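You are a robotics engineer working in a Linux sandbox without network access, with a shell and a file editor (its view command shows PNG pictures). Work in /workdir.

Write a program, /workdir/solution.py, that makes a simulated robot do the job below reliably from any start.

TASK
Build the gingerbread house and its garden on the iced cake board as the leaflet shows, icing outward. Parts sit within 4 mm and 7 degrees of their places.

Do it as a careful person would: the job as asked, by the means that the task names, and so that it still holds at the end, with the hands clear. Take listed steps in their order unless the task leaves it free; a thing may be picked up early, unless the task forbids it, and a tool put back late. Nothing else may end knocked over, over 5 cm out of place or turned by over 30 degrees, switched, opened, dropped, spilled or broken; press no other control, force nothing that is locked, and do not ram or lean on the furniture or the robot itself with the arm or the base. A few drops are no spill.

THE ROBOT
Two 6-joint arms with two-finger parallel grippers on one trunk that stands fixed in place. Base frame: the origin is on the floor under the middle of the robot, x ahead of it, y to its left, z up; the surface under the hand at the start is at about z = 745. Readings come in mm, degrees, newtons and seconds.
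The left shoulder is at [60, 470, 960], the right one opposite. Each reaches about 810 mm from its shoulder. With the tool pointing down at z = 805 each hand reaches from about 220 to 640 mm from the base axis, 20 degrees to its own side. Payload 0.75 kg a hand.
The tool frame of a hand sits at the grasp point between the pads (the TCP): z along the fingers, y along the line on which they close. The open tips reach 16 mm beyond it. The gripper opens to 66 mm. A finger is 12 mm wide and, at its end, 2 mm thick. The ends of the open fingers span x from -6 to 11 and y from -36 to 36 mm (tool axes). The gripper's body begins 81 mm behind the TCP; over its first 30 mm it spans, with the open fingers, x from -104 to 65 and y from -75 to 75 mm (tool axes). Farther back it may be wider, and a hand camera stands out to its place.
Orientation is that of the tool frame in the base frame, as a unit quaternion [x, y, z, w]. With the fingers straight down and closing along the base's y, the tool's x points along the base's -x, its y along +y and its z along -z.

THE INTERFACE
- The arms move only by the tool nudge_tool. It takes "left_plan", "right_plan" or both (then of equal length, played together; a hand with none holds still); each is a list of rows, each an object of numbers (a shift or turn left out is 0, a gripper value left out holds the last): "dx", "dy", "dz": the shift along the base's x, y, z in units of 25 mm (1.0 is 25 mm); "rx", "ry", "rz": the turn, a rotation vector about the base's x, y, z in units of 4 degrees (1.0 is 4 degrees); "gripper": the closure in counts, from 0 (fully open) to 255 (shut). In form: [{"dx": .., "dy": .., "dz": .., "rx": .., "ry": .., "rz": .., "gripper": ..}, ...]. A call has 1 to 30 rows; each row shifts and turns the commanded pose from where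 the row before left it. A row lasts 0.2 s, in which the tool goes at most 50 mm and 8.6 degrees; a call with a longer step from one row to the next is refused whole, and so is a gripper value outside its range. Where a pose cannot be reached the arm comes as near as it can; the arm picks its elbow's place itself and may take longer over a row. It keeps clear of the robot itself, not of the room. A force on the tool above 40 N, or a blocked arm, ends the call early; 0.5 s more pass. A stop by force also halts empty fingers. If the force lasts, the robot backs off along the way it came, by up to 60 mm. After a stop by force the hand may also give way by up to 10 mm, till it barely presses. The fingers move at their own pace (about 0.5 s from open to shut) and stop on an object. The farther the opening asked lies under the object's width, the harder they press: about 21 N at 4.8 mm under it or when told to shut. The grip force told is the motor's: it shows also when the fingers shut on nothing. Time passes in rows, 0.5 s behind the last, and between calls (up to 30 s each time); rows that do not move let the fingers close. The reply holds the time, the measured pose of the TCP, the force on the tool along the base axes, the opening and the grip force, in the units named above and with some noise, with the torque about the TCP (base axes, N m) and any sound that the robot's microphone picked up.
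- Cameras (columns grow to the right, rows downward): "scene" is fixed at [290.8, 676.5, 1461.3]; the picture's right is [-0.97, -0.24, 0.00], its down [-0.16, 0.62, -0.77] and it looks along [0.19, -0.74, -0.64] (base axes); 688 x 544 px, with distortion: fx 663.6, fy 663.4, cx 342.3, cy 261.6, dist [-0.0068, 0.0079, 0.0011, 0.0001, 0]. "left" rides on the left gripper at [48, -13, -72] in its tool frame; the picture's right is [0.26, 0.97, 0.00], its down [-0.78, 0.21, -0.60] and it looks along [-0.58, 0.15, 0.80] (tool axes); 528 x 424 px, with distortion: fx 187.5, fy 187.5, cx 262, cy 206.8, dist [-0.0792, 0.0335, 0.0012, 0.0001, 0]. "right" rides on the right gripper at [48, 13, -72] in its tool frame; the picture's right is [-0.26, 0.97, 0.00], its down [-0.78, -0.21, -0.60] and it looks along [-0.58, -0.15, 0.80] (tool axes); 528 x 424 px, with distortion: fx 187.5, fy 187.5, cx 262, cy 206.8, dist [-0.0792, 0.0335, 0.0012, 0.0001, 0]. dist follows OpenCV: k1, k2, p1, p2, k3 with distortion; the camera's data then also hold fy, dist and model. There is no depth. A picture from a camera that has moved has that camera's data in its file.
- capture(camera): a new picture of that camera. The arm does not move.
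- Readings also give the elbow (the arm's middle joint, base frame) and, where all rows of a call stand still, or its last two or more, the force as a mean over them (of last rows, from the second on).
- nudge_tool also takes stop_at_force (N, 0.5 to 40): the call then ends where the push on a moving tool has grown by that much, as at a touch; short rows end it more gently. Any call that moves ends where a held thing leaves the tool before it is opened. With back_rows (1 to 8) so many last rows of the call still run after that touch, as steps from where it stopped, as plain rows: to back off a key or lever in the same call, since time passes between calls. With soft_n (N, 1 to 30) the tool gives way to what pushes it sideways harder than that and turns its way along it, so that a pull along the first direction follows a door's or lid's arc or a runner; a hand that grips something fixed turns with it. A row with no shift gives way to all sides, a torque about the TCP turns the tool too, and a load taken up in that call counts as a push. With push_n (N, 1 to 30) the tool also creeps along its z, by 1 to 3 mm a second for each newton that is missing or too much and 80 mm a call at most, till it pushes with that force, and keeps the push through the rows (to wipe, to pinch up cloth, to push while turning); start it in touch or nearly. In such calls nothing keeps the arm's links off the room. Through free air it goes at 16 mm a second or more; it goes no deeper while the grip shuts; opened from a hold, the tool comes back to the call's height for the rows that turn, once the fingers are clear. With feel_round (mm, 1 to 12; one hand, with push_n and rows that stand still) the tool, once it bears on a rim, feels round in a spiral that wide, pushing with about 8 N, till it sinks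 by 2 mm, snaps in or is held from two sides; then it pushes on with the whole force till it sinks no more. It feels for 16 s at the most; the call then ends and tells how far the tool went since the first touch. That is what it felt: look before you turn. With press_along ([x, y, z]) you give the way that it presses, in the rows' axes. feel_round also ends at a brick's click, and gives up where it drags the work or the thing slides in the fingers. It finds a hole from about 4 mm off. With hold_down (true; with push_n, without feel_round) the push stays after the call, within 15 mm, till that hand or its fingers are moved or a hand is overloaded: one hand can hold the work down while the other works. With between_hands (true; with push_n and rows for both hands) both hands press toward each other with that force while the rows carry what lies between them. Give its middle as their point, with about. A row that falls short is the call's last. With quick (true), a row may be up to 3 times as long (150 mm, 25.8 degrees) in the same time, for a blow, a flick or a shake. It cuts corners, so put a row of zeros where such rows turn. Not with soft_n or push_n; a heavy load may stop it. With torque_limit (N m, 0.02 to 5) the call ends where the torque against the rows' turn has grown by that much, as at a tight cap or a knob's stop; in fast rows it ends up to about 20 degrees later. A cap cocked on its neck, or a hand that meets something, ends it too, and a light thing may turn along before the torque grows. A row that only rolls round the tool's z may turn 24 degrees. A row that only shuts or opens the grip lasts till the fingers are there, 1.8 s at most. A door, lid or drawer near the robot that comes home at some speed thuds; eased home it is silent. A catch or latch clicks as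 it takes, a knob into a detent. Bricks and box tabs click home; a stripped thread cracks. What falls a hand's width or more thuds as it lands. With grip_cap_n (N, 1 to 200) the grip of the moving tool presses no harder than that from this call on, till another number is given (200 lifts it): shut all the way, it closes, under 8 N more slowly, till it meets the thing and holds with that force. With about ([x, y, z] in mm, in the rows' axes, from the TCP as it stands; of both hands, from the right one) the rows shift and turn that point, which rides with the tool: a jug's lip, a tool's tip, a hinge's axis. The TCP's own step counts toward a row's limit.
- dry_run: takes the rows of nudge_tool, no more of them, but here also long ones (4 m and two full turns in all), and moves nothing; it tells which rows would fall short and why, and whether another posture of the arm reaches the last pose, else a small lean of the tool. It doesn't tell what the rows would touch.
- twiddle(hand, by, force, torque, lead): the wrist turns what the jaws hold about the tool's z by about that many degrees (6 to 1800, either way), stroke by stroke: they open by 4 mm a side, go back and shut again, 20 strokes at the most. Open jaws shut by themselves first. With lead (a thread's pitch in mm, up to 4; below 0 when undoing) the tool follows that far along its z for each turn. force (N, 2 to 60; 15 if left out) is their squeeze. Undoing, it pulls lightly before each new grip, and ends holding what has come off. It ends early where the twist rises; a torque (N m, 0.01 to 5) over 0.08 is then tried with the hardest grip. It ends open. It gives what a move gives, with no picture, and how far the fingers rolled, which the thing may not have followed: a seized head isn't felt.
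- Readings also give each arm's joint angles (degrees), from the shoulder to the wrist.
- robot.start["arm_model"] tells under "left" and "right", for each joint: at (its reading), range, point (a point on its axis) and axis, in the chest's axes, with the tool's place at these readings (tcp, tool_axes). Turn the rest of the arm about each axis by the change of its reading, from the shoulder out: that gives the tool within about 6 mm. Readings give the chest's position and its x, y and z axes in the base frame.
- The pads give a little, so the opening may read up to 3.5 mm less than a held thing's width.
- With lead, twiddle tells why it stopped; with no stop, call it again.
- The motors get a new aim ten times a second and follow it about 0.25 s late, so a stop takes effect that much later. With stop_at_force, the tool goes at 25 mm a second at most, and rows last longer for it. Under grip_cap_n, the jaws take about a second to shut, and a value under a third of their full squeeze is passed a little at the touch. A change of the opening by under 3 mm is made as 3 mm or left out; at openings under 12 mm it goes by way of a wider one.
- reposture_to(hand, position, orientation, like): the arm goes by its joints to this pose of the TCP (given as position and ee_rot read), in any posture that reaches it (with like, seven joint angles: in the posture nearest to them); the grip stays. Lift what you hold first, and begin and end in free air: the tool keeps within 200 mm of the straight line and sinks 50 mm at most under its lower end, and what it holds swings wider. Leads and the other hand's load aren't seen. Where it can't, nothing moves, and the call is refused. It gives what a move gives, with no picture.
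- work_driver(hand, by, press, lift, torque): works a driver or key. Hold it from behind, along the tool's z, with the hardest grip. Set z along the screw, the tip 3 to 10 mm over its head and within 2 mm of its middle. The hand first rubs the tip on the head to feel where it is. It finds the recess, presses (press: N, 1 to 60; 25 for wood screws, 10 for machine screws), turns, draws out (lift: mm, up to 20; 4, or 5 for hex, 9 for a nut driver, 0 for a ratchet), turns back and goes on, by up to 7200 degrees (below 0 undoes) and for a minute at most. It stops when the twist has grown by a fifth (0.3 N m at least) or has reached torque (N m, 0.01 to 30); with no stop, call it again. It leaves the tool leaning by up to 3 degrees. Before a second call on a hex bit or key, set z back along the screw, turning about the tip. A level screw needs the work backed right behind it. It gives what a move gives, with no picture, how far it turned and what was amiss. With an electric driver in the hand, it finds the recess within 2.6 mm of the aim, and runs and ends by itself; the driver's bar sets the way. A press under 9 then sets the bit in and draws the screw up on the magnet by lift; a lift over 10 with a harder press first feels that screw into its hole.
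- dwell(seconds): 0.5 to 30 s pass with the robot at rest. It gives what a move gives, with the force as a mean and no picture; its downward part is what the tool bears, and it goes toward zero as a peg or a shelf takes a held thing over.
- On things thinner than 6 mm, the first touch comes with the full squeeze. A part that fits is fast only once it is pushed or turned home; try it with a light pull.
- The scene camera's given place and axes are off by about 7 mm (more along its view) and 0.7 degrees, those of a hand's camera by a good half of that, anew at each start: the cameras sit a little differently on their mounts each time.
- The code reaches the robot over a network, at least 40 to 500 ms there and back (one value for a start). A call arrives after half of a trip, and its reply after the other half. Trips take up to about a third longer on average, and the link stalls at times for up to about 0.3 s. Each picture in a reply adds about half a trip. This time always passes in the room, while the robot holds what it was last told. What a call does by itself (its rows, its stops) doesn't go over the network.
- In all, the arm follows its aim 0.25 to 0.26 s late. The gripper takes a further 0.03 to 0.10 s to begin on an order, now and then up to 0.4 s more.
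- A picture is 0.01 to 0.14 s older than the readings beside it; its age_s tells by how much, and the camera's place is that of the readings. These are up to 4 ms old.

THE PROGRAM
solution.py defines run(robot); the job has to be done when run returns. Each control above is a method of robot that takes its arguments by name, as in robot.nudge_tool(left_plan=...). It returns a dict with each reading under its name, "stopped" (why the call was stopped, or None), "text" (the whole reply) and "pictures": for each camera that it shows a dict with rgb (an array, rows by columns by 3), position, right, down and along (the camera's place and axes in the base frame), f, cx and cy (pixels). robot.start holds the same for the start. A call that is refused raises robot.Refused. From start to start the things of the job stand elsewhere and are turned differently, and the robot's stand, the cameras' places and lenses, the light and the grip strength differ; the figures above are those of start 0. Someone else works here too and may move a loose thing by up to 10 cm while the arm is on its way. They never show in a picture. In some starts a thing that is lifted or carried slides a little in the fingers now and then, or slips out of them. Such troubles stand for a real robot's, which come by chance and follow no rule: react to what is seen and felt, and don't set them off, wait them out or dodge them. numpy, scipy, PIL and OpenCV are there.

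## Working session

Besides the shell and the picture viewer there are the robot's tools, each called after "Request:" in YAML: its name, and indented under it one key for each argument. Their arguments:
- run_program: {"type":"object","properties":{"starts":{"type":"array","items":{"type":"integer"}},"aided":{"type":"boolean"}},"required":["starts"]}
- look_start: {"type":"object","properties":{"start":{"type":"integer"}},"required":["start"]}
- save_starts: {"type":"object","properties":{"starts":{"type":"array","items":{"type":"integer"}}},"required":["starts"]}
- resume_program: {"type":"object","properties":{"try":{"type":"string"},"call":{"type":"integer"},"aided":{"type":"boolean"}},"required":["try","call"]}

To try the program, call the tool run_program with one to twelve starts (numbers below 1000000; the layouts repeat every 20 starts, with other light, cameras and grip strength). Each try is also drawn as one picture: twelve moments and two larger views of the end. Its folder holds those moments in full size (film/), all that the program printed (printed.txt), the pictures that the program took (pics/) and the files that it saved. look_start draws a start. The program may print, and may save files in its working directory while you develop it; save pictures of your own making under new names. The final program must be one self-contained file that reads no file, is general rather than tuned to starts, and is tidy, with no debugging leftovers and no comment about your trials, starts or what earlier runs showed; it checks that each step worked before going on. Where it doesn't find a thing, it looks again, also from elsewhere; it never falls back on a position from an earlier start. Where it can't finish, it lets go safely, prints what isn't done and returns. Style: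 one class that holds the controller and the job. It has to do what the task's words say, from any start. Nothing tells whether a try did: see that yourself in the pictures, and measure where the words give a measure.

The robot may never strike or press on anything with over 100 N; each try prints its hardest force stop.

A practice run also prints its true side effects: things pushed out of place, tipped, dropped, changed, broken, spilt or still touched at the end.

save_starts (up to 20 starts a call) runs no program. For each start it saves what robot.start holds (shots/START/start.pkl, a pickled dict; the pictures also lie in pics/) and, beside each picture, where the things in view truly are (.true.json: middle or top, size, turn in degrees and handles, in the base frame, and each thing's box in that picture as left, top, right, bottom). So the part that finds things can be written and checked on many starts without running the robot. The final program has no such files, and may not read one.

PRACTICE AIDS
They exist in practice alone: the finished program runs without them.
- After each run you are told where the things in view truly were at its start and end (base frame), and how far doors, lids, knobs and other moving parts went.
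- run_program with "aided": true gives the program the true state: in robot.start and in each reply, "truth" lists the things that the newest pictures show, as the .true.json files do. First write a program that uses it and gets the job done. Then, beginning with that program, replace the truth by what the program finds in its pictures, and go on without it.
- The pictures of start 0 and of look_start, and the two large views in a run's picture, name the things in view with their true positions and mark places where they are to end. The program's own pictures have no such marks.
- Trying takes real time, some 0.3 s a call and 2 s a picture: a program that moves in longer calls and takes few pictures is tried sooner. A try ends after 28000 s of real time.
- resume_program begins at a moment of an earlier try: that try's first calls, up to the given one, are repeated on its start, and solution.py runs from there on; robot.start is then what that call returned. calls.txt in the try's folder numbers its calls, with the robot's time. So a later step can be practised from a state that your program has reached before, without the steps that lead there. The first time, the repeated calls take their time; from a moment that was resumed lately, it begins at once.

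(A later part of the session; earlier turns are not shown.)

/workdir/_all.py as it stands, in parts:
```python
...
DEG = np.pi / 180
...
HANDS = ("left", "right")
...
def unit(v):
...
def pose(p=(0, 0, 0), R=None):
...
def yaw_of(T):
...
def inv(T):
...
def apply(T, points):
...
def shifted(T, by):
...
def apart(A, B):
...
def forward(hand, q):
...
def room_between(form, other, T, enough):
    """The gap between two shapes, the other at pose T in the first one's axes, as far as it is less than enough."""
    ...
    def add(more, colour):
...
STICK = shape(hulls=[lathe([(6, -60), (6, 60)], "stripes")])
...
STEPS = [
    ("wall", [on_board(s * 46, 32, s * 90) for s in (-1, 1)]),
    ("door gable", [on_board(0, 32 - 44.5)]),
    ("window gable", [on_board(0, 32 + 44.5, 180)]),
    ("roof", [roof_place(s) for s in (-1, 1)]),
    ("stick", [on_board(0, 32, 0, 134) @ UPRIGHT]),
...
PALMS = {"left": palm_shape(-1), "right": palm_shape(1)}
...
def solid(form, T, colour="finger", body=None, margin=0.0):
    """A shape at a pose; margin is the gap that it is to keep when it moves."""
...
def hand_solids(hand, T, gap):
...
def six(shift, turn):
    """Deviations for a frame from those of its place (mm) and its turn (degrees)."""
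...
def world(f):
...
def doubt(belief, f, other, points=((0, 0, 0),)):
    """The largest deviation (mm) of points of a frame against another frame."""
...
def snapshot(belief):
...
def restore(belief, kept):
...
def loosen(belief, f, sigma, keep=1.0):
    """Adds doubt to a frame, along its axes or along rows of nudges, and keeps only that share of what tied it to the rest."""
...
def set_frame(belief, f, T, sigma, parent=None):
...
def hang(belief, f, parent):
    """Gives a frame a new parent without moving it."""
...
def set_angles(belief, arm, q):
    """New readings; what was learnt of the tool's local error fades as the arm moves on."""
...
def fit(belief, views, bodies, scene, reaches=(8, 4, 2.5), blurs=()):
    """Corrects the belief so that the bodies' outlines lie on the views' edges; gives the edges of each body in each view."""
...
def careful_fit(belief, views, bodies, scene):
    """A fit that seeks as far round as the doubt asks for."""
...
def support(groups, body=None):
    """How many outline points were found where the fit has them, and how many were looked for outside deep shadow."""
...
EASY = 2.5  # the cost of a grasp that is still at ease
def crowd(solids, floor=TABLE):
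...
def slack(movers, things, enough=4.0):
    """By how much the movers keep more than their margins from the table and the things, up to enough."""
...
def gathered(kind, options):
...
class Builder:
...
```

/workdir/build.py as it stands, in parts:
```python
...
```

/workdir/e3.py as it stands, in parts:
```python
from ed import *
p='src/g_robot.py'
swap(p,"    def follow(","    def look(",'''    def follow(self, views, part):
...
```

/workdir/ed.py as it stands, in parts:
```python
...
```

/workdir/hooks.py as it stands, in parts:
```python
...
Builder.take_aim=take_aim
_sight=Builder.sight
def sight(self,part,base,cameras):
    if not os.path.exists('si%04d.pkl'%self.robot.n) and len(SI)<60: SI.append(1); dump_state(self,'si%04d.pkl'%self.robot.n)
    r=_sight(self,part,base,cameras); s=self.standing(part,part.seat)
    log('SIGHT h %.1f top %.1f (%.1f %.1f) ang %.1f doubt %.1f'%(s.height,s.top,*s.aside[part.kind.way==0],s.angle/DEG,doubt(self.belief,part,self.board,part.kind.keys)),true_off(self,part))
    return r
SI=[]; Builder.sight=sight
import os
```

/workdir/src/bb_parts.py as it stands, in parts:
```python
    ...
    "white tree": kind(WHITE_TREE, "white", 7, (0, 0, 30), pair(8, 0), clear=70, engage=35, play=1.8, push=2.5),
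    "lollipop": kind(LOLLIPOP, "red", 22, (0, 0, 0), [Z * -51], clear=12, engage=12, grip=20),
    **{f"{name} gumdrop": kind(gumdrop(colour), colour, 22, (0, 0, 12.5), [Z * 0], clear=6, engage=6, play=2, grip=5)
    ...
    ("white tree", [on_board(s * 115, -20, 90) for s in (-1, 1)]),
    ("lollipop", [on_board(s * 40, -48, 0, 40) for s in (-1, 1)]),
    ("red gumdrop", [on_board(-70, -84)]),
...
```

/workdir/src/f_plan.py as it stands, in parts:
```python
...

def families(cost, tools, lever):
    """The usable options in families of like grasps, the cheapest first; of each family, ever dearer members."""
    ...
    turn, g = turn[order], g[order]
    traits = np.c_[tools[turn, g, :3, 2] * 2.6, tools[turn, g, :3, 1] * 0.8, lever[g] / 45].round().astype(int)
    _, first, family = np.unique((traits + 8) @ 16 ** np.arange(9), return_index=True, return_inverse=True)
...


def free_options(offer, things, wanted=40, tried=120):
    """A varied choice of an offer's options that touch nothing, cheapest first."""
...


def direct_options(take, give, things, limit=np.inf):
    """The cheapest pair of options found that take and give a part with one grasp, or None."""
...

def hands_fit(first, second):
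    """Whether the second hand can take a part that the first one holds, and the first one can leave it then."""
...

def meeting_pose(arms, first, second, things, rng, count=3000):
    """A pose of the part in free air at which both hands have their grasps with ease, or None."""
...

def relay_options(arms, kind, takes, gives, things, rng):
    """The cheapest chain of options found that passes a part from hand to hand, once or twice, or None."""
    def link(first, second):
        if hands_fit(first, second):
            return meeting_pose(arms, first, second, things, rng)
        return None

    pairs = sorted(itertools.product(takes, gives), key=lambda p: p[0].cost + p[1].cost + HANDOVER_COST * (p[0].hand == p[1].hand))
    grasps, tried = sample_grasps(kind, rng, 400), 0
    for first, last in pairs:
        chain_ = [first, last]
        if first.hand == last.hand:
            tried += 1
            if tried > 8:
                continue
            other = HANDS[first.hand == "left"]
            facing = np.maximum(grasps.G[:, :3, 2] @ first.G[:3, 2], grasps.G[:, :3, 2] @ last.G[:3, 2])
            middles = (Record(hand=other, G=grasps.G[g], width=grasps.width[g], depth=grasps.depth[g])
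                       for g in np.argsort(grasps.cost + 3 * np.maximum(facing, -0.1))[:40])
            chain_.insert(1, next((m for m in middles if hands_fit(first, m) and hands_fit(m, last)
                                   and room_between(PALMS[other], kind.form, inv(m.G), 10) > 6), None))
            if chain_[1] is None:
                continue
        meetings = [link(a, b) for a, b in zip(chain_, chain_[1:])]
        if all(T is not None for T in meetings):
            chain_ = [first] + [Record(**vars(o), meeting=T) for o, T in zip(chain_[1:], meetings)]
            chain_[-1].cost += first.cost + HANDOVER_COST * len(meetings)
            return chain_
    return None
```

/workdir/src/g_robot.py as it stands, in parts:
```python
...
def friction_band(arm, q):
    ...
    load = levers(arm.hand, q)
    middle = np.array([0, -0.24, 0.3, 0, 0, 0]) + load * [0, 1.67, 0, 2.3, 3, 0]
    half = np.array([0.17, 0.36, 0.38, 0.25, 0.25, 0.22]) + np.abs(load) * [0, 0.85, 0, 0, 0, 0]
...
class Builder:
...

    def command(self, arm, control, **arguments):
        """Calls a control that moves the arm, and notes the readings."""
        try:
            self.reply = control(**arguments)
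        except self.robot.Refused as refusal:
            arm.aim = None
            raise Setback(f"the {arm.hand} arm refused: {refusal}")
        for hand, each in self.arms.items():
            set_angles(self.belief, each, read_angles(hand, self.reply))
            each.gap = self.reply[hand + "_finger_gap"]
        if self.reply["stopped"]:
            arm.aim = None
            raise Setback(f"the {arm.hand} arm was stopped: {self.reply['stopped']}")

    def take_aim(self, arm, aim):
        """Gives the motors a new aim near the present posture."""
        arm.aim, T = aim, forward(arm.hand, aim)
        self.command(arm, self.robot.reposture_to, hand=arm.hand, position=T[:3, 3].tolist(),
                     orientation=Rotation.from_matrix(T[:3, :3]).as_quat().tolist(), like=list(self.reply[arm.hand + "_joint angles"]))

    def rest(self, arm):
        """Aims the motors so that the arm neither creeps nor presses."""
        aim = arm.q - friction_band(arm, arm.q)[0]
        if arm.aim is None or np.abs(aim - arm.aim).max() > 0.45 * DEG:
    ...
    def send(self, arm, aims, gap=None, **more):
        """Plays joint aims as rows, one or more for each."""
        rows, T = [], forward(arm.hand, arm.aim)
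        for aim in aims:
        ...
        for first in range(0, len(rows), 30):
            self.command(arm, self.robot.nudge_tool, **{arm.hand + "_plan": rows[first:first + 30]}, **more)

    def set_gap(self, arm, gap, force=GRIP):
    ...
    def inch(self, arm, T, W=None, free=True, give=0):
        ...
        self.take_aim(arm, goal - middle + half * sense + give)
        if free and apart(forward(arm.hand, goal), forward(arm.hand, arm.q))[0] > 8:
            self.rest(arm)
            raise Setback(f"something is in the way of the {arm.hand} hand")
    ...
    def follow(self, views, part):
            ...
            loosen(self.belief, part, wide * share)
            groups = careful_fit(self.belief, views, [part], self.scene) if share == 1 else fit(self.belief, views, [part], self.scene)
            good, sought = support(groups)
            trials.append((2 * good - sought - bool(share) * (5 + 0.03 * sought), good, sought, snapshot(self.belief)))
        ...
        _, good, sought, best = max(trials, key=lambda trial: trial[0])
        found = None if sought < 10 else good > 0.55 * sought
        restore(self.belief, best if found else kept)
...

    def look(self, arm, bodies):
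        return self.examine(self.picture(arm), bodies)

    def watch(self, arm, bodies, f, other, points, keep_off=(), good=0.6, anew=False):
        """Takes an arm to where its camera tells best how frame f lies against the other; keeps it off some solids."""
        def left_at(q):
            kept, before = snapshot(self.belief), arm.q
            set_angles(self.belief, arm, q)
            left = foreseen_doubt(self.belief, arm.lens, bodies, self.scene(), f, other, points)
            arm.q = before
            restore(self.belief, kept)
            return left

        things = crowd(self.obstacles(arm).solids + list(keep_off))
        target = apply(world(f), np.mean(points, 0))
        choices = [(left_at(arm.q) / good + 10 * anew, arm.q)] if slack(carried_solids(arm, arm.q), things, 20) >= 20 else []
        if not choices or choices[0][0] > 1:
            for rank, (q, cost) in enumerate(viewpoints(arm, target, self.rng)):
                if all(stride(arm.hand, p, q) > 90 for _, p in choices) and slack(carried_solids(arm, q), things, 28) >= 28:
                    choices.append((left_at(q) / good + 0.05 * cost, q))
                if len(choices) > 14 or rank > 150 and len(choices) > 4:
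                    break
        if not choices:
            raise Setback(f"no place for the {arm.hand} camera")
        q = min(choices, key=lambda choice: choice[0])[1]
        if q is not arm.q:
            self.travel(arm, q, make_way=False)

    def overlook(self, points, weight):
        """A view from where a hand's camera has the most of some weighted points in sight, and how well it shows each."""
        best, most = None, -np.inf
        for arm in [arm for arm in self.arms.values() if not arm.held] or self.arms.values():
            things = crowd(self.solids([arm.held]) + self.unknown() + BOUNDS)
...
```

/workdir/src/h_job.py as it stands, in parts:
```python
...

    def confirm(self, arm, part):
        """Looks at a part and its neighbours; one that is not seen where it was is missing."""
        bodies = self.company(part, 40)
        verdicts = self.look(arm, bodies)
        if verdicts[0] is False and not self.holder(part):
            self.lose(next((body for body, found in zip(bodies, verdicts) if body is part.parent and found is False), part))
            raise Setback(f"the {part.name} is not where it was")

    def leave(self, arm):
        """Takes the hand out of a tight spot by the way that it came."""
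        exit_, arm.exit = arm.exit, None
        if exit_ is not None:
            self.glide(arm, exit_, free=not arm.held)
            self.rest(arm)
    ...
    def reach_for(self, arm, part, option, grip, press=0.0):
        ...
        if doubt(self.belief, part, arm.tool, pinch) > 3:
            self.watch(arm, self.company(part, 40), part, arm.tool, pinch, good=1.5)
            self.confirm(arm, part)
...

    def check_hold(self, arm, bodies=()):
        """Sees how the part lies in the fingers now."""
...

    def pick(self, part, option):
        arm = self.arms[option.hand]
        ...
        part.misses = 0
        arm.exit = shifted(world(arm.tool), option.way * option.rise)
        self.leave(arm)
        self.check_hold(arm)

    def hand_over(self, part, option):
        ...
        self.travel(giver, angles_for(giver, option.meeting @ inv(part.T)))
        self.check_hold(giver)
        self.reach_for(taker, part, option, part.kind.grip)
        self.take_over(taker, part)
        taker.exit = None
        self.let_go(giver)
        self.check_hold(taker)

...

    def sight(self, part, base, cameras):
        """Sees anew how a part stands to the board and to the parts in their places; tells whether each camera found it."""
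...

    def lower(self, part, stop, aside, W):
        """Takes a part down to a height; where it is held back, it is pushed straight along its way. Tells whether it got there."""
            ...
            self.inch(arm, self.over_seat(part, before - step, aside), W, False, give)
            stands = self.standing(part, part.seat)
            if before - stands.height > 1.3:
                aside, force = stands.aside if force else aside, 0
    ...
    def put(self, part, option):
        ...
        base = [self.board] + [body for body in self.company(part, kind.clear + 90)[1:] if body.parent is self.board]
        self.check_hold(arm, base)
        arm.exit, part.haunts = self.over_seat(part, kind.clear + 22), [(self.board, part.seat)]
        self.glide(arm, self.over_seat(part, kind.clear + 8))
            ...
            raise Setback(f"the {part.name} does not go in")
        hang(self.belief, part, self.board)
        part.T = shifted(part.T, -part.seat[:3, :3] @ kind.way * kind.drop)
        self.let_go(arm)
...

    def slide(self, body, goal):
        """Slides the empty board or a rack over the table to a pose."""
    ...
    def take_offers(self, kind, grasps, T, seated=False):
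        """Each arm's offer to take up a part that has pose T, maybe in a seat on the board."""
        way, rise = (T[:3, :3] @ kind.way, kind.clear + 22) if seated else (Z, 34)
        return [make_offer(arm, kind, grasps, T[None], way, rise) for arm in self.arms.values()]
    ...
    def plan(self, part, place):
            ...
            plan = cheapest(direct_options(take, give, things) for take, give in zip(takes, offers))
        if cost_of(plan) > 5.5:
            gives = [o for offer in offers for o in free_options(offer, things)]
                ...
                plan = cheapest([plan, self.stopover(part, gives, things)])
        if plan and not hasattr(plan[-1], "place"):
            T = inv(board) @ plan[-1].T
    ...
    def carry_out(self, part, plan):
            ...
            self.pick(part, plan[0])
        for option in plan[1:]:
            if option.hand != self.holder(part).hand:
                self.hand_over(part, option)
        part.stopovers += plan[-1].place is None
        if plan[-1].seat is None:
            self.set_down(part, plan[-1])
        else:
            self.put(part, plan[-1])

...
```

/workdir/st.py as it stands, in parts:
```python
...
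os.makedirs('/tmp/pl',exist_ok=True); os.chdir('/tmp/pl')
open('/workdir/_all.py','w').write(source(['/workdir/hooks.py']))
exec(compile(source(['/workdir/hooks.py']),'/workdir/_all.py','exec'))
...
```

```bash
cd /workdir && cat > e4.py <<'E'
from ed import *
p='src/g_robot.py'
sub(p,"middle = np.array([0, -0.24, 0.3, 0, 0, 0])","middle = np.array([0, -0.15, 0.26, 0, 0.07, 0])")
sub(p,"groups = careful_fit(self.belief, views, [part], self.scene) if share == 1 else fit(self.belief, views, [part], self.scene)\n            good, sought = support(groups)",
      "good, sought = support((fit if slide else careful_fit)(self.belief, views, [part], self.scene))")
sub(p,"good > 0.55 * sought","good > 0.5 * sought")
swap(p,"    def command(","    def rest(",'''    def command(self, arm, control, **arguments):
        """Calls a control that moves the arm, and notes the readings; tells whether it was accepted."""
        try:
            self.reply = control(**arguments)
        except self.robot.Refused:
            return False
        for hand, each in self.arms.items():
            set_angles(self.belief, each, read_angles(hand, self.reply))
            each.gap = self.reply[hand + "_finger_gap"]
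        if self.reply["stopped"]:
            arm.aim = None
            raise Setback(f"the {arm.hand} arm was stopped: {self.reply['stopped']}")
        return True

    def take_aim(self, arm, aim):
        """Gives the motors a new aim near the present posture: by the joints, or by a row where that is refused."""
        T = forward(arm.hand, aim)
        if not self.command(arm, self.robot.reposture_to, hand=arm.hand, position=T[:3, 3].tolist(),
                            orientation=Rotation.from_matrix(T[:3, :3]).as_quat().tolist(), like=list(self.reply[arm.hand + "_joint angles"])):
            self.send(arm, [aim, aim])
        arm.aim = aim

''')
sub(p,"rows, T = [], forward(arm.hand, arm.aim)","rows, T = [], forward(arm.hand, arm.q if arm.aim is None else arm.aim)")
sub(p,'''            self.command(arm, self.robot.nudge_tool, **{arm.hand + "_plan": rows[first:first + 30]}, **more)
''','''            if not self.command(arm, self.robot.nudge_tool, **{arm.hand + "_plan": rows[first:first + 30]}, **more):
                arm.aim = None
                raise Setback(f"the {arm.hand} arm refused to move")
''')
sub(p,'''        if free and apart(forward(arm.hand, goal), forward(arm.hand, arm.q))[0] > 8:
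''','''        before, wanted, now = (forward(arm.hand, q)[:3, 3] for q in (start, goal, arm.q))
        if free and (wanted - now) @ unit(wanted - before) > 10:
''')
swap(p,"    def look(","    def overlook(",'''    def look(self, arm, bodies):
        return self.examine(self.picture(arm), bodies)

    def watch(self, arm, bodies, other, points, keep_off=(), good=0.6, anew=False):
        """Takes an arm to where its camera tells best how the first body's points lie against another frame; keeps it off some solids."""
        def left_at(q):
            kept, before = snapshot(self.belief), arm.q
            set_angles(self.belief, arm, q)
            loosen(self.belief, part, self.freedom(part) * 0.25 * bool(self.holder(part)))
            left = foreseen_doubt(self.belief, arm.lens, bodies, self.scene(), part, other, points)
            arm.q = before
            restore(self.belief, kept)
            return left

        part, things = bodies[0], crowd(self.obstacles(arm).solids + list(keep_off))
        target = apply(world(part), np.mean(points, 0))
        choices = [(left_at(arm.q) / good + 10 * anew, arm.q)] if slack(carried_solids(arm, arm.q), things, 20) >= 20 else []
        if not choices or choices[0][0] > 1:
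            sides = [unit(world(arm.camera)[:3, 3] - target) * anew]
            for q, cost, side in itertools.islice((each for each in viewpoints(arm, target, self.rng) if max(sides @ each[2]) < 0.95), 160):
                if slack(carried_solids(arm, q), things, 28) >= 28:
                    choices.append((left_at(q) / good + 0.05 * cost, q))
                    sides.append(side)
                if len(choices) > 18:
                    break
        if not choices:
            raise Setback(f"no place for the {arm.hand} camera")
        q = min(choices, key=lambda choice: choice[0])[1]
        if q is not arm.q:
            self.travel(arm, q, make_way=False)

''')
p='src/h_job.py'
swap(p,"    def confirm(","    def leave(",'''    def confirm(self, arm, part):
        """Looks at a part and its neighbours; one that is not seen where it was is missing."""
        if self.holder(part):
            if self.check_hold(self.holder(part), helpers=[arm]) is False:
                raise Setback(f"the {part.name} is not seen in the fingers")
            return
        bodies = self.company(part, 40)
        verdicts = self.look(arm, bodies)
        if verdicts[0] is False:
            self.lose(next((body for body, found in zip(bodies, verdicts) if body is part.parent and found is False), part))
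            raise Setback(f"the {part.name} is not where it was")

''')
sub(p,"self.watch(arm, self.company(part, 40), part, arm.tool, pinch, good=1.5)","self.watch(arm, self.company(part, 40), arm.tool, pinch, good=1.5)")
swap(p,"    def check_hold(","    def pick(",'''    def check_hold(self, arm, bodies=(), helpers=()):
        """Sees how the part lies in the fingers now, and where some other things are; tells whether the part was found."""
        if not self.grips(arm):
            raise Setback(f"the {arm.held.name} has slipped out")
        loosen(self.belief, arm.held, six(0.6, 0.8))
        views = [self.picture(camera) for camera in (*helpers, arm, None)]
        for view in views:
            self.examine(view, bodies)
        return self.follow(views, arm.held)

''')
sub(p,'''        arm.exit = shifted(world(arm.tool), option.way * option.rise)
        self.leave(arm)
        self.check_hold(arm)
''','''        start, arm.exit = world(part), shifted(world(arm.tool), option.way * option.rise)
        self.leave(arm)
        self.check_hold(arm, self.company(part, 80)[1:])
        short = option.rise - (world(part) - start)[:3, 3] @ option.way
        if short > 8:
            self.glide(arm, shifted(world(arm.tool), option.way * short), free=False)
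''')
sub(p,'''        self.check_hold(giver)
        self.reach_for(''','''        self.check_hold(giver)
        self.reach_for(''')
sub(p,'''        self.let_go(giver)
        self.check_hold(taker)''','''        self.let_go(giver)
        self.check_hold(taker, helpers=[giver])''')
swap(p,"    def sight(","    def lower(",'''    def sight(self, part, base):
        """Sees anew, by all cameras, how a part stands to the board and to the parts in their places; tells whether it was found."""
        for body in base[1:]:
            if body.place is not None:
                set_frame(self.belief, body, body.place, six(0.7, 0.4), self.board)
        loosen(self.belief, part, six(0.7, 1.0))
        loosen(self.belief, self.board, six([0.8, 0.8, 0.2], [0.05, 0.05, 0.4]))
        views = [self.picture(camera) for camera in (*self.arms.values(), None)]
        boards = [self.examine(view, base)[0] for view in views]
        if False in boards and True not in boards:
            self.lose(self.board)
            raise Setback("the board is not where it was")
        return self.follow(views, part)

    def sight_well(self, arm, part, base, anew):
        """Has the other hand's camera watch a part that the arm holds over its seat, from elsewhere if it sees too little."""
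        way_in = [s for rise in (0, part.kind.clear) for s in hand_solids(arm.hand, self.over_seat(part, rise), 30)]
        for again in range(3):
            self.watch(self.other(arm), [part] + base, self.board, part.kind.keys, way_in, anew=anew or again > 0)
            if self.sight(part, base) and doubt(self.belief, part, self.board, part.kind.keys) < 1.1 + 0.5 * again:
                break

''')
swap(p,"        self.check_hold(arm, base)\n","            stands = self.standing(part, part.seat)\n            if attempt and self.sits",'''        arm.exit, part.haunts = world(arm.tool), [(self.board, part.seat)]
        self.check_hold(arm, base)
        guesses, down = SCATTER @ np.eye(3)[kind.way == 0], False
        for attempt in range(18):
            self.rest(arm)
            if not self.grips(arm):
                raise Setback(f"the {part.name} has slipped out")
            if attempt % 6 == 0:
                loosen(self.belief, part, self.freedom(part) * 0.15)
                self.sight_well(arm, part, base, attempt > 0)
                odds = (1 + np.sum(guesses ** 2, 1) / 4) ** -2
            else:
                self.sight(part, base)
''')
swap(p,"        hang(self.belief, part, self.board)\n        part.T = shifted(part.T, -part.seat","    def slide(",'''        if part.form is LOLLIPOP:
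            self.settle(arm, self.over_seat(part, 0), gauge(world(arm.tool), [part.T[:3, 3]]), 0.8, False)
        hang(self.belief, part, self.board)
        part.T = shifted(part.T, -part.seat[:3, :3] @ kind.way * kind.drop)
        self.let_go(arm)
        self.check_seat(part, base, spotter)
        part.place = option.place

    def check_seat(self, part, base, spotter):
        """Sees that a part still sits in its seat with the hand off it; where it seems not to, looks again from elsewhere."""
        for again in range(3):
            if again:
                self.watch(spotter, [part] + base, self.board, part.kind.keys, anew=True)
            loosen(self.belief, part, six(1.0, 1.2))
            found = self.sight(part, base)
            if found is not False and self.sits(part, part.seat):
                return
        if found is False:
            self.lose(part)
        raise Setback(f"the {part.name} does not sit in its place")

''')
sub(p,"if seated else (Z, 34)","if seated else (Z, 44 if kind.form.slabs else 34)")
sub('src/bb_parts.py',"on_board(s * 40, -48, 0, 40)","on_board(s * 40, -48, 0, 41)")
sub('src/bb_parts.py',"clear=12, engage=12, grip=20","clear=11, engage=11, grip=20")
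E
python e4.py; sed -n '/    def put/,/    def check_seat/p' src/h_job.py
```

```text
    def put(self, part, option):
        """Lowers a part into its place under the eyes of all cameras, and lets it go there.
        Where it does not go in, it is tried wherever the place is then most likely to be."""
        arm, kind, part.seat = self.holder(part), part.kind, option.seat
        spotter, way = self.other(arm), (world(self.board) @ part.seat)[:3, :3] @ kind.way
        self.travel(arm, angles_for(arm, self.over_seat(part, kind.clear + 22)))
        base = [self.board] + [body for body in self.company(part, kind.clear + 90)[1:] if body.parent is self.board]
        arm.exit, part.haunts = world(arm.tool), [(self.board, part.seat)]
        self.check_hold(arm, base)
        guesses, down = SCATTER @ np.eye(3)[kind.way == 0], False
        for attempt in range(18):
            self.rest(arm)
            if not self.grips(arm):
                raise Setback(f"the {part.name} has slipped out")
            if attempt % 6 == 0:
                loosen(self.belief, part, self.freedom(part) * 0.15)
                self.sight_well(arm, part, base, attempt > 0)
                odds = (1 + np.sum(guesses ** 2, 1) / 4) ** -2
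            else:
                self.sight(part, base)
            stands = self.standing(part, part.seat)
            if attempt and self.sits(part, part.seat, kind.drop):
                break
            hover = stands.height if attempt else kind.clear + 3
            if attempt and not down:
                hover += 4.5
                odds = odds * (1 - 0.92 * np.exp(-np.sum(((guesses - stands.aside) / kind.play) ** 4, 1)))
                self.inch(arm, shifted(world(arm.tool), way * 5), free=False)
            chance = np.exp(-np.sum(((guesses[:, None] - guesses) / kind.play) ** 2, 2)) @ odds
            aside = guesses[np.argmax(chance)] if stands.height > kind.engage - 5 else 0
            W = gauge(world(arm.tool), apply(part.T, kind.keys), way)
            self.settle(arm, self.over_seat(part, hover, aside), W, 0.85 if hover < kind.engage + 12 else 1.2, hover > kind.clear)
            down = self.lower(part, kind.engage + 3.5 if hover > kind.engage + 12 else kind.drop or -3, aside, W)
        else:
            raise Setback(f"the {part.name} does not go in")
        if part.form is LOLLIPOP:
            self.settle(arm, self.over_seat(part, 0), gauge(world(arm.tool), [part.T[:3, 3]]), 0.8, False)
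        hang(self.belief, part, self.board)
        part.T = shifted(part.T, -part.seat[:3, :3] @ kind.way * kind.drop)
        self.let_go(arm)
        self.check_seat(part, base, spotter)
        part.place = option.place

    def check_seat(self, part, base, spotter):
```

```bash
cd /workdir && cat > e5.py <<'E'
from ed import *
p='src/h_job.py'
sub(p,'''        for option in plan[1:]:
            if option.hand != self.holder(part).hand:
                self.hand_over(part, option)
''','''        for option in plan[1:]:
            arm = self.holder(part)
            if apart(inv(part.T), arm.grasp.G)[0] > 7:
                arm.grasp.G = inv(part.T)
                raise Setback(f"the {part.name} has slid in the fingers")
            if option.hand != arm.hand:
                self.hand_over(part, option)
''')
p='hooks.py'
swap(p,"_sight=Builder.sight","SI=[]",'''_sight=Builder.sight
def sight(self,part,base):
    if not os.path.exists('si%04d.pkl'%self.robot.n) and len(SI)<90: SI.append(1); dump_state(self,'si%04d.pkl'%self.robot.n)
    r=_sight(self,part,base); s=self.standing(part,part.seat)
    log('SIGHT h %.1f top %.1f (%.1f %.1f) ang %.1f doubt %.1f'%(s.height,s.top,*s.aside[part.kind.way==0],s.angle/DEG,doubt(self.belief,part,self.board,part.kind.keys)),true_off(self,part))
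    return r
_follow=Builder.follow
def follow(self,views,part):
    T=part.T; r=_follow(self,views,part); k=int(np.argmax([t[0] for t in self.trials]))
    log('FOLLOW %d/%d'%self.trials[0][1:3]+(' ->%d %d/%d'%(k,*self.trials[k][1:3]) if k else '')+('' if r else ' !!')+' moved %.1f %.1fdeg'%(apart(T@pose(part.kind.centre),part.T@pose(part.kind.centre))[0],apart(T,part.T)[1]/DEG))
    return r
Builder.follow=follow
''')
E
python e5.py; grep -h "SETBACK" runs/017_start{1,16,9}/log.txt | cut -c1-100 | head -40; cat pl.py
```

```text
 204.0  SETBACK0 the left arm refused: it found no way there; nothing moved
 210.7 SETBACK1 no grasp brings the green tree to its place
 245.3  SETBACK2 the left arm refused: it found no way there; nothing moved
 267.7  SETBACK3 the left arm refused: it found no way there; nothing moved
 275.5 SETBACK4 no grasp brings the green tree to its place
 275.5 SETBACK5 no grasp brings the green tree to its place
 275.5 SETBACK6 no grasp brings the green tree to its place
 275.5 SETBACK7 no grasp brings the green tree to its place
 275.5 SETBACK8 no grasp brings the green tree to its place
 275.5 SETBACK9 no grasp brings the green tree to its place
   0.0 SETBACK0 no grasp brings the green tree to its place
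   0.0 SETBACK1 no grasp brings the green tree to its place
  84.5  SETBACK2 the left arm refused: it found no way there; nothing moved
  92.2 SETBACK3 no grasp brings the green tree to its place
  92.2 SETBACK4 no grasp brings the green tree to its place
  92.2 SETBACK5 no grasp brings the green tree to its place
  92.2 SETBACK6 no grasp brings the green tree to its place
  92.2 SETBACK7 no grasp brings the green tree to its place
 156.5 SETBACK8 no grasp brings the green tree to its place
 156.5 SETBACK9 no grasp brings the green tree to its place
 156.5 SETBACK10 no grasp brings the green tree to its place
 601.6  SETBACK0 the roof does not sit in its place
 715.9   SETBACK1 no free way for the left arm
"planning study: pl.py layouts...  (places parts by fiat)"
import sys,os,pickle,json,time,numpy as np
from build import source
os.makedirs('/tmp/pl',exist_ok=True); os.chdir('/tmp/pl')
exec(compile(source(['/workdir/boot.py']),'/workdir/_all.py','exec')); open('/workdir/_all.py','w').write(source(['/workdir/boot.py']))
np.set_printoptions(precision=1,suppress=True,linewidth=190)
def make(n):
    b=Builder(Record(start=pickle.load(open(f'/workdir/shots/{n}/start.pkl','rb')))); boot(b,n); return b
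def tilt(o): return np.arccos(-(o.T@o.G)[2,2])/DEG
def aside(b,body,g,out):
    way=lane(body.form,world(body),g)
    for p in b.bodies:
        if p.kind and p.parent is None and slack([solid(p.form,world(p),margin=10)],crowd(way[1:],-np.inf))<0:
            pl=b.stopover(p,[],crowd(b.solids([p])+BOUNDS),way); out.append('aside' if pl else 'NOASIDE'+p.name[:2])
            if pl: p.T=pl[-1].T
    body.T=g
if __name__=='__main__':
  for n in map(int,sys.argv[1:]):
    b=make(n); t0=time.process_time(); s=world(b.board); g=b.working_pose(); out=['%d yaw %.0f %s->%s %.0fs'%(n,yaw_of(s)/DEG,s[:2,3].astype(int),g[:2,3].astype(int),time.process_time()-t0)]
    if apart(s,g)[0]>12: aside(b,b.board,g,out)
    while (t:=b.next_task()):
        p,place=t
        if p.parent and p.parent.name.endswith('rack') and b.reach_cost(p)>EASY: g=b.rack_pose(p.parent); out.append('RACK%.0f'%apart(g,world(p.parent))[0]); aside(b,p.parent,g,out)
        for k in range(3):
            try:
                pl=b.plan(p,place)
                if not pl: raise Setback
                o=pl[-1]
                if o.place is None: out.append('via%.0f'%o.cost); p.parent=None; p.T=o.T; p.stopovers+=1; continue
                out.append('%s:%s%.0f'%(p.name[:2],''.join(x.hand[0] for x in (pl if hasattr(o,'meeting') else pl[:1])).upper(),o.cost)); break
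            except Setback: out.append('FAIL'+p.name[:2])
        p.parent,p.T,p.place=b.board,place,place
    print(' '.join(out),'%.0fs'%(time.process_time()-t0),flush=True)
```

```bash
cd /workdir && (OMP_NUM_THREADS=1 python pl.py 0 1 2 3 4 5 6 7 8 9 > /tmp/a.txt 2>&1 & OMP_NUM_THREADS=1 python pl.py 10 11 12 13 14 15 16 17 18 19 > /tmp/b.txt 2>&1; wait); cat /tmp/a.txt /tmp/b.txt
```

```text
Still running in the background as job /tmp/bash_jobs.1000/76cd84abd1e3 (pid 7873).
```

```bash
cat /tmp/a.txt /tmp/b.txt
```

```text
0 yaw -4 [506 -51]->[ 383 -111] 40s wa:L2 wa:L1 do:L5 wi:LR4 ro:LR5 ro:L5 st:R1 gr:R1 gr:R1 wh:R3 RACK25 wh:R2 lo:R1 lo:R0 re:R1 ye:R1 gr:R1 56s
1 yaw 180 [452  55]->[360  55] 45s wa:L1 wa:L1 do:L2 wi:L1 ro:L1 ro:LR7 st:R0 FAILgr FAILgr FAILgr gr:R1 wh:RL5 wh:R2 via4 lo:L0 FAILlo via8 FAILlo FAILre FAILre FAILre FAILye FAILye FAILye FAILgr FAILgr FAILgr 157s
2 yaw -99 [513 -57]->[513 -57] 4s wa:L2 wa:LR4 do:L3 FAILwi wi:LR5 RACK70 ro:L3 ro:LR6 st:R2 gr:RL5 gr:R1 wh:R2 wh:RL4 lo:R1 lo:R1 re:R1 ye:R1 gr:R1 22s
3 yaw -90 [ 488 -112]->[ 488 -112] 5s wa:R3 wa:LR4 do:L2 wi:LR4 ro:LR5 ro:LR5 st:R1 gr:RL4 gr:R1 wh:R3 wh:R3 via2 lo:R1 via3 lo:R1 re:R1 ye:R1 gr:R1 32s
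4 yaw 86 [448  34]->[376  64] 55s wa:L1 wa:L1 do:L1 wi:L1 ro:L2 ro:L6 st:R1 gr:R1 FAILgr FAILgr FAILgr wh:R2 wh:RL5 via3 lo:R2 via3 lo:L3 re:R1 via3 via3 ye:L2 via2 gr:L1 103s
5 yaw -167 [452  86]->[452 116] 30s wa:L1 wa:L1 do:L1 wi:L1 ro:L1 ro:L5 st:R4 FAILgr FAILgr FAILgr gr:R2 wh:R3 RACK25 aside wh:RL6 via2 lo:L1 via2 lo:L1 via2 re:L1 via2 ye:L1 via2 gr:L1 69s
6 yaw 8 [434 -19]->[ 371 -109] 25s aside aside wa:L1 wa:L1 do:LR4 wi:L2 ro:L2 ro:L5 st:R1 gr:R1 gr:R2 wh:R3 wh:R2 lo:R1 via7 lo:R1 re:R1 ye:R1 gr:R1 50s
7 yaw -30 [502 -19]->[415 -49] 12s wa:LR4 wa:L1 do:L1 wi:L2 ro:L2 ro:LR5 st:R1 gr:R1 gr:R1 wh:R2 wh:R2 lo:R0 via2 lo:R1 re:R1 ye:R1 gr:R1 35s
8 yaw 91 [534  25]->[386  55] 61s aside wa:L1 wa:L1 do:L1 wi:L1 ro:LR6 RACK40 ro:L6 st:R1 FAILgr FAILgr gr:RL4 gr:R1 wh:R2 FAILwh wh:RL5 FAILlo via3 lo:R2 FAILlo FAILlo FAILlo re:R1 via4 ye:L2 via5 via2 gr:L1 129s
9 yaw 2 [431  -3]->[374 -93] 39s aside aside wa:L1 wa:L1 do:LR4 wi:L1 ro:L2 ro:L5 st:R0 gr:R1 gr:R1 wh:R2 wh:R3 lo:R1 lo:R1 re:R1 ye:R1 gr:R1 57s
10 yaw -178 [482  63]->[375  93] 36s wa:L1 wa:L1 do:L1 wi:L2 ro:L2 RACK25 ro:L5 st:R1 gr:LRL8 gr:R3 wh:RL4 wh:R3 FAILlo via2 lo:L1 via6 lo:L2 via2 via2 re:L1 via3 ye:L3 via4 via3 gr:L1 96s
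11 yaw -87 [503  12]->[503  12] 5s wa:L5 wa:L1 do:L1 wi:LRL6 ro:L2 ro:LR6 st:R3 FAILgr FAILgr gr:RL5 gr:R1 wh:R2 wh:RL4 via8 lo:L1 via2 lo:R1 re:R2 ye:R1 gr:R1 35s
12 yaw 104 [444 -25]->[361   5] 69s wa:L1 wa:L1 do:L1 wi:L2 ro:LR5 ro:LRL8 st:R0 gr:RL5 gr:R1 wh:R2 wh:RL4 via7 lo:L5 via6 lo:L2 re:R1 via4 ye:L1 via3 gr:L1 124s
13 yaw 169 [429 -84]->[ 385 -114] 33s wa:L2 wa:LR4 do:L4 wi:LR4 ro:L4 ro:L5 st:R1 gr:R1 gr:R1 wh:R3 wh:R2 via4 lo:L1 via2 lo:L1 re:R1 ye:R1 gr:R1 66s
14 yaw 88 [582 -45]->[391 -45] 60s aside aside wa:L1 wa:L2 do:L2 wi:L1 ro:LR6 ro:L6 st:R1 gr:R1 FAILgr FAILgr FAILgr wh:R2 FAILwh FAILwh FAILwh via3 lo:R2 lo:R1 via2 re:R1 ye:R2 via3 gr:L1 108s
15 yaw 90 [531 -94]->[371 -94] 36s aside aside wa:L1 wa:R5 do:L2 wi:L2 ro:LR6 ro:LRL8 st:R0 gr:R1 gr:R5 wh:RLR6 wh:R3 lo:R1 lo:R1 re:R1 ye:R1 gr:R2 58s
16 yaw 164 [480  22]->[480  22] 4s wa:LR4 wa:L1 do:L1 wi:L2 ro:L2 ro:L5 st:R1 FAILgr FAILgr FAILgr FAILgr gr:RL4 FAILwh FAILwh FAILwh wh:R3 via2 lo:L1 lo:L4 FAILre FAILre FAILre via3 ye:L1 via2 gr:L1 42s
17 yaw -122 [484  46]->[484  46] 4s wa:L1 wa:L1 do:L2 wi:LR4 RACK100 ro:L2 ro:LRL7 st:RL3 gr:R1 FAILgr gr:RL4 wh:R2 FAILwh wh:RL6 lo:R3 lo:R1 via3 re:L1 via2 ye:L1 gr:R1 33s
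18 yaw -88 [ 510 -134]->[ 510 -134] 6s wa:R2 wa:LR4 do:R3 wi:LR5 ro:LR5 RACK40 ro:LR6 st:R2 FAILgr FAILgr gr:RL5 gr:R1 wh:R3 wh:R2 FAILlo via4 lo:R1 lo:R1 re:R1 ye:R1 gr:R1 40s
19 yaw 108 [447  30]->[353  30] 32s wa:L1 wa:L1 do:L1 wi:L1 ro:LR6 ro:L5 st:R0 gr:R1 gr:RL5 wh:RL4 wh:R2 via5 lo:L3 via5 lo:L1 re:R1 via3 ye:L1 via4 gr:L1 84s
```

```bash
cd /workdir && cat > e6.py <<'E'
from ed import *
p='src/f_plan.py'
sub(p,"def families(cost, tools, lever):","def families(cost, tools, lever, grain=45):")
sub(p,"lever[g] / 45]","lever[g] / grain]")
swap(p,"def free_options(","def direct_options(",'''def free_options(offer, things, wanted=40, tried=120, grain=45):
    """A varied choice of an offer's options that touch nothing, cheapest first."""
    found = []
    for family in itertools.islice(families(offer.cost, offer.tools, offer.grasps.lever, grain), tried):
        for turn, g in family:
            if np.isfinite(clearance_cost(offer, turn, g, things)):
                found.append(option(offer, turn, g, offer.cost[turn, g] + clearance_cost(offer, turn, g, things)))
                break
        if len(found) == wanted:
            break
    return sorted(found, key=lambda o: o.cost)


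''')
swap(p,"def hands_fit(","def meeting_pose(",'''def crowding(first, second):
    """For each pair of grasps from two lists: what it costs that the hands are close, infinitely much if their fingers meet."""
    back = np.array([0, 15, 40, 90])
    a, b = (np.array([apply(o.G, PINCH - np.outer(back, Z)) for o in options]) for options in (first, second))
    room = np.min([np.linalg.norm(a[:, None, i] - b[None, :, j], axis=2) - 16 - 0.3 * (back[i] + back[j])
                   for i, j in itertools.product(range(len(back)), repeat=2)], 0)
    facing = unit(a[:, 0] - a[:, 1]) @ unit(b[:, 0] - b[:, 1]).T
    return np.where((room > 0) & (facing < 0.55), np.maximum(1 - room / 10, 0) + np.maximum(facing + 0.2, 0), np.inf)


def hands_fit(first, second):
    """Whether the second hand can take a part that the first one holds, and the first one can leave it then."""
    for still, mover in ((first, second), (second, first)):
        things = crowd(hand_solids(still.hand, still.G, still.width + PLAY), -np.inf)
        for back in (0, mover.depth + 14):
            movers = hand_solids(mover.hand, backed(mover.G, back), mover.width + PLAY)
            if slack(movers[2:], things, 15) < 15 or slack(movers[:2], things, 5) < 5:
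                return False
    return True


''')
swap(p,"def relay_options(",None,'''def relay_options(arms, kind, takes, gives, things, rng):
    """The cheapest chain of options found that passes a part from hand to hand, once or twice, or None."""
    grasps, chains = sample_grasps(kind, rng, 300), []
    for (hand, other), end in itertools.product((HANDS, HANDS[::-1]), HANDS):
        firsts, lasts = [o for o in takes if o.hand == hand], [o for o in gives if o.hand == end]
        if not firsts or not lasts:
            continue
        if end == hand:
            middles = [Record(hand=other, G=G, width=width, depth=depth, cost=cost + HANDOVER_COST)
                       for G, width, depth, cost in zip(grasps.G, grasps.width, grasps.depth, grasps.cost)
                       if room_between(PALMS[other], kind.form, inv(G), 10) > 6]
            before, after = (crowding(middles, ends) + [o.cost for o in ends] for ends in (firsts, lasts))
            chains += [(before[m].min() + middle.cost + after[m].min(), [firsts[before[m].argmin()], middle, lasts[after[m].argmin()]])
                       for m, middle in enumerate(middles)]
        else:
            cost = crowding(firsts, lasts) + np.add.outer([o.cost for o in firsts], [o.cost for o in lasts])
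            pairs = {*enumerate(cost.argmin(1)), *zip(cost.argmin(0), range(len(lasts)))}
            chains += [(cost[i, j], [firsts[i], lasts[j]]) for i, j in pairs]
    for cost, links in sorted((each for each in chains if np.isfinite(each[0])), key=lambda each: each[0])[:250]:
        if all(hands_fit(*pair) for pair in zip(links, links[1:])):
            meetings = [meeting_pose(arms, *pair, things, rng) for pair in zip(links, links[1:])]
            if all(T is not None for T in meetings):
                links = links[:1] + [Record(**vars(o), meeting=T) for o, T in zip(links[1:], meetings)]
                links[-1].cost = cost + HANDOVER_COST
                return links
    return None

''')
p='src/h_job.py'
swap(p,"        if cost_of(plan) > 5.5:","        if plan and not hasattr",'''        if cost_of(plan) > 5.5 and (kind.form.slabs or kind.form is STICK):
            takes, gives = ([o for offer in each for o in free_options(offer, things, 120, 320, kind.form.radius / 4)]
                            for each in ([] if arm else takes, offers))
            plan = cheapest([plan, relay_options(self.arms, kind, takes or [self.held_grasp(arm)] * bool(arm), gives, things, self.rng)])
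        elif cost_of(plan) > 5.5 and (not plan or part.stopovers < 2):
            gives = [o for offer in offers for o in free_options(offer, things)]
            plan = cheapest([plan, gives and self.stopover(part, gives, things)])
''')
E
python e6.py && sed -n '/    def plan(/,/    def carry_out/p' src/h_job.py
```

```text
    def plan(self, part, place):
        """Options that bring a part to a place on the board, or nearer to it: one to take it, and one for each grasp after that."""
        kind, board, arm = part.kind, world(self.board), self.holder(part)
        things, grasps = crowd(self.solids([part]) + BOUNDS), sample_grasps(kind, self.rng)
        offers = self.give_offers(kind, grasps, board @ place)
        if arm:
            takes = [self.held_grasp(arm)]
            plan = cheapest([None, o] for o in free_options(self.give_offers(kind, gathered(kind, takes), board @ place, [arm])[0], things))
        else:
            takes = self.take_offers(kind, grasps, world(part), part.parent is self.board)
            plan = cheapest(direct_options(take, give, things) for take, give in zip(takes, offers))
        if cost_of(plan) > 5.5 and (kind.form.slabs or kind.form is STICK):
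            takes, gives = ([o for offer in each for o in free_options(offer, things, 120, 320, kind.form.radius / 4)]
                            for each in ([] if arm else takes, offers))
            plan = cheapest([plan, relay_options(self.arms, kind, takes or [self.held_grasp(arm)] * bool(arm), gives, things, self.rng)])
        elif cost_of(plan) > 5.5 and (not plan or part.stopovers < 2):
            gives = [o for offer in offers for o in free_options(offer, things)]
            plan = cheapest([plan, gives and self.stopover(part, gives, things)])
        if plan and not hasattr(plan[-1], "place"):
            T = inv(board) @ plan[-1].T
            plan[-1].place, plan[-1].seat = place, shifted(T, -T[:3, :3] @ kind.way * kind.drop)
        return plan

    def carry_out(self, part, plan):
```

```bash
cd /workdir && cat > e7.py <<'E'
from ed import *
p='src/h_job.py'
swap(p,"        offers = self.give_offers(kind, grasps, board @ place)\n        if arm:","        if plan and not hasattr",'''        gives = self.give_offers(kind, grasps, board @ place)
        if arm:
            held, takes = [self.held_grasp(arm)], []
            plan = cheapest([None, o] for o in free_options(self.give_offers(kind, gathered(kind, held), board @ place, [arm])[0], things))
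        else:
            held, takes = [], self.take_offers(kind, grasps, world(part), part.parent is self.board)
            plan = cheapest(direct_options(take, give, things) for take, give in zip(takes, gives))
        if cost_of(plan) > 5.5 and (kind.form.slabs or kind.form is STICK):
            takes, gives = ([o for offer in offers for o in free_options(offer, things, 120, 320, kind.form.radius / 4)] for offers in (takes, gives))
            plan = cheapest([plan, relay_options(self.arms, kind, held + takes, gives, things, self.rng)])
        elif cost_of(plan) > 5.5 and (not plan or part.stopovers < 2):
            gives = [o for offer in gives for o in free_options(offer, things)]
            plan = cheapest([plan, gives and self.stopover(part, gives, things)])
''')
E
python e7.py; cat > pl.py <<'E'
"planning study: pl.py [fFIRSTSTEP] [lLAST] [w=recompute working pose] layouts...  (places parts by fiat)"
import sys,os,pickle,json,time,numpy as np
from build import source
os.makedirs('/tmp/pl',exist_ok=True); os.chdir('/tmp/pl')
exec(compile(source(['/workdir/boot.py']),'/workdir/_all.py','exec')); open('/workdir/_all.py','w').write(source(['/workdir/boot.py']))
np.set_printoptions(precision=1,suppress=True,linewidth=190)
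WP={0:(383,-111),1:(360,55),4:(376,64),5:(452,116),6:(371,-109),7:(415,-49),8:(386,55),9:(374,-93),10:(375,93),12:(361,5),13:(385,-114),14:(391,-45),15:(371,-94),19:(353,30)}
def make(n):
    b=Builder(Record(start=pickle.load(open(f'/workdir/shots/{n}/start.pkl','rb')))); boot(b,n); return b
def tilt(o): return np.arccos(-(o.T@o.G)[2,2])/DEG
def aside(b,body,g,out):
    way=lane(body.form,world(body),g)
    for p in b.bodies:
        if p.kind and p.parent is None and slack([solid(p.form,world(p),margin=10)],crowd(way[1:],-np.inf))<0:
            pl=b.stopover(p,[],crowd(b.solids([p])+BOUNDS),way); out.append('aside' if pl else 'NOASIDE'+p.name[:2])
            if pl: p.T=pl[-1].T
    body.T=g
def prepare(n,first,fresh=False,out=[]):
    b=make(n); t0=time.process_time(); s=world(b.board); g=s.copy(); f=f'wp{n}.pkl'
    if fresh: g=b.working_pose(); pickle.dump(g,open(f,'wb'))
    elif os.path.exists(f): g=pickle.load(open(f,'rb'))
    elif n in WP: g[:2,3]=WP[n]
    out.append('%d yaw %.0f %s->%.0f %s %.0fs'%(n,yaw_of(s)/DEG,s[:2,3].astype(int),yaw_of(g)/DEG,g[:2,3].astype(int),time.process_time()-t0))
    if apart(s,g)[0]>12 or apart(s,g)[1]>.1: aside(b,b.board,g,out)
    for name,places in STEPS[:first]:
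        for p,place in zip(b.parts(name),places): p.parent,p.T,p.place=b.board,place,place
    return b
if __name__=='__main__':
  first,last,fresh=0,11,False
  for n in sys.argv[1:]:
    if n[0]=='f': first=int(n[1:]); continue
    if n[0]=='l': last=int(n[1:]); continue
    if n=='w': fresh=True; continue
    out=[]; t0=time.process_time(); b=prepare(int(n),first,fresh,out)
    while (t:=b.next_task()) and t[0].name in [s for s,_ in STEPS[:last+1]]:
        p,place=t
        if p.parent and p.parent.name.endswith('rack') and b.reach_cost(p)>EASY: g=b.rack_pose(p.parent); out.append('RACK%.0f'%apart(g,world(p.parent))[0]); aside(b,p.parent,g,out)
        for k in range(3):
            try:
                pl=b.plan(p,place)
                if not pl: raise Setback
                o=pl[-1]
                if o.place is None: out.append('via%.0f'%o.cost); p.parent=None; p.T=o.T; p.stopovers+=1; continue
                out.append('%s:%s%.0f'%(p.name[:2],''.join(x.hand[0] for x in (pl if hasattr(o,'meeting') else pl[:1])).upper(),o.cost)); break
            except Setback: out.append('FAIL'+p.name[:2])
        p.parent,p.T,p.place=b.board,place,place
    print(' '.join(out),'%.0fs'%(time.process_time()-t0),flush=True)
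E
(OMP_NUM_THREADS=1 python pl.py f5 l6 1 4 5 8 11 > /tmp/a.txt 2>&1 & OMP_NUM_THREADS=1 python pl.py f5 l6 14 16 17 18 10 > /tmp/b.txt 2>&1; wait); cat /tmp/a.txt /tmp/b.txt
```

```text
1 yaw 180 [452  55]->180 [360  55] 0s FAILgr FAILgr FAILgr gr:R1 wh:RL4 wh:R2 17s
4 yaw 86 [448  34]->86 [376  64] 0s gr:R1 gr:RL4 wh:R3 wh:RL5 12s
5 yaw -167 [452  86]->-167 [452 116] 0s FAILgr FAILgr FAILgr gr:R2 wh:R2 RACK25 aside wh:RL5 15s
8 yaw 91 [534  25]->91 [386  55] 0s aside gr:R1 gr:RL4 wh:R3 wh:RL5 11s
11 yaw -87 [503  12]->-87 [503  12] 0s gr:RL5 gr:R1 wh:R2 wh:RL5 6s
14 yaw 88 [582 -45]->88 [391 -45] 0s aside aside gr:RL4 gr:R1 wh:RLR6 wh:RL5 18s
16 yaw 164 [480  22]->164 [480  22] 0s FAILgr FAILgr FAILgr gr:RL5 FAILwh FAILwh FAILwh wh:R3 16s
17 yaw -122 [484  46]->-122 [484  46] 0s gr:RL5 gr:R1 wh:RL5 wh:R3 8s
18 yaw -88 [ 510 -134]->-88 [ 510 -134] 0s gr:RL4 gr:R1 wh:R2 wh:R2 6s
10 yaw -178 [482  63]->-178 [375  93] 0s FAILgr FAILgr FAILgr gr:R3 wh:RL4 wh:R3 13s
```

```bash
cd /workdir && cat > t43.py <<'E'
from pl import *
for n in (1,5,16):
    b=prepare(n,5); p,place=b.next_task(); kind=p.kind; things=crowd(b.solids([p])+BOUNDS); G=sample_grasps(kind,b.rng)
    print(n,(world(b.board)@place)[:3,3],world(p)[:3,3],yaw_of(world(p))/DEG)
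    L={}
    for tag,offers in (('take',b.take_offers(kind,G,world(p))),('give',b.give_offers(kind,G,world(b.board)@place))):
        for of in offers:
            O=free_options(of,things,120,320,kind.form.radius/4); L.setdefault(tag,[]).extend(O)
            if O:
                a=np.array([np.arctan2(o.G[0,2],-o.G[2,2])/DEG for o in O]); t=np.array([apply(o.G,PINCH) for o in O])
                print('  ',tag,of.arm.hand,np.isfinite(of.cost).sum(),len(O),'angle',np.percentile(a,[0,10,50,90,100]),'x',np.percentile(t[:,0],[0,100]),'z',np.percentile(t[:,2],[0,100]),'cost',O[0].cost,O[-1].cost)
    c=crowding(L['take'],L['give']); I=np.argwhere(np.isfinite(c)); print('  pairs',len(I),[ (L['take'][i].hand[0]+L['give'][j].hand[0],hands_fit(L['take'][i],L['give'][j])) for i,j in I[:6]])
E
python t43.py; grep -n "FINGERS\|PALMS" -A3 src/bc_robot.py | head -50
```

```text
1 [475.  75. 758.] [ 393. -194.  753.] -92.00653893328527
   take right 936 95 angle [-61.  -49.1 -12.2  22.   41.4] x [-20.7  17.8] z [14.7 47.4] cost 0.520028701182818 2.4365794505241767
   give left 1345 14 angle [-8.3 -8.1  2.3  6.1  8.8] x [-13.4  18.4] z [13.6 42.5] cost 1.258444246911128 3.6843522841581753
  pairs 4 [('rl', False), ('rl', False), ('rl', False), ('rl', False)]
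5 [559.5 161.4 758. ] [ 448. -212.  753.] -67.97515406603071
   take right 1004 120 angle [-61.  -41.1   3.6  41.5  59.5] x [-18.5  16.3] z [14.7 47.4] cost 0.520028701182818 2.175567418971044
   give left 1267 9 angle [-8.2 -7.9  4.   5.2  6.8] x [-13.4  18.4] z [13.6 42.5] cost 1.4481870187809898 3.102306697236421
  pairs 4 [('rl', False), ('rl', False), ('rl', False), ('rl', False)]
16 [596.1   9.5 758. ] [ 442. -182.  753.] -94.99208116609162
   take right 861 74 angle [-61.  -52.8 -18.2  10.8  19.1] x [-20.7  17.8] z [15.2 47.4] cost 0.5360209968916426 2.4365794505241767
33:FINGERS = {side: finger_shape(side) for side in (-1, 1)}
34:PALMS = {"left": palm_shape(-1), "right": palm_shape(1)}
35-FOREARM = shape(rods=[rod((0, 0, 0), (0, 0, FORE), 33, "finger")])
36-UPPER_ARM = shape(rods=[rod((0, 0, 0), (0, 0, UPPER), 55, "finger")])
37-
--
45:    return [solid(FINGERS[side], T @ pose(Y * side * gap / 2), margin=1) for side in (-1, 1)] + [solid(PALMS[hand], T, margin=5)]
46-
47-
48-def arm_solids(hand, q):Traceback (most recent call last):
  File "/workdir/t43.py", line 12, in <module>
    c=crowding(L['take'],L['give']); I=np.argwhere(np.isfinite(c)); print('  pairs',len(I),[ (L['take'][i].hand[0]+L['give'][j].hand[0],hands_fit(L['take'][i],L['give'][j])) for i,j in I[:6]])
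  File "/workdir/_all.py", line 1290, in crowding
    room = np.min([np.linalg.norm(a[:, None, i] - b[None, :, j], axis=2) - 16 - 0.3 * (back[i] + back[j])
                                                  ~^^^^^^^^^^^^
IndexError: too many indices for array: array is 1-dimensional, but 2 were indexed
```

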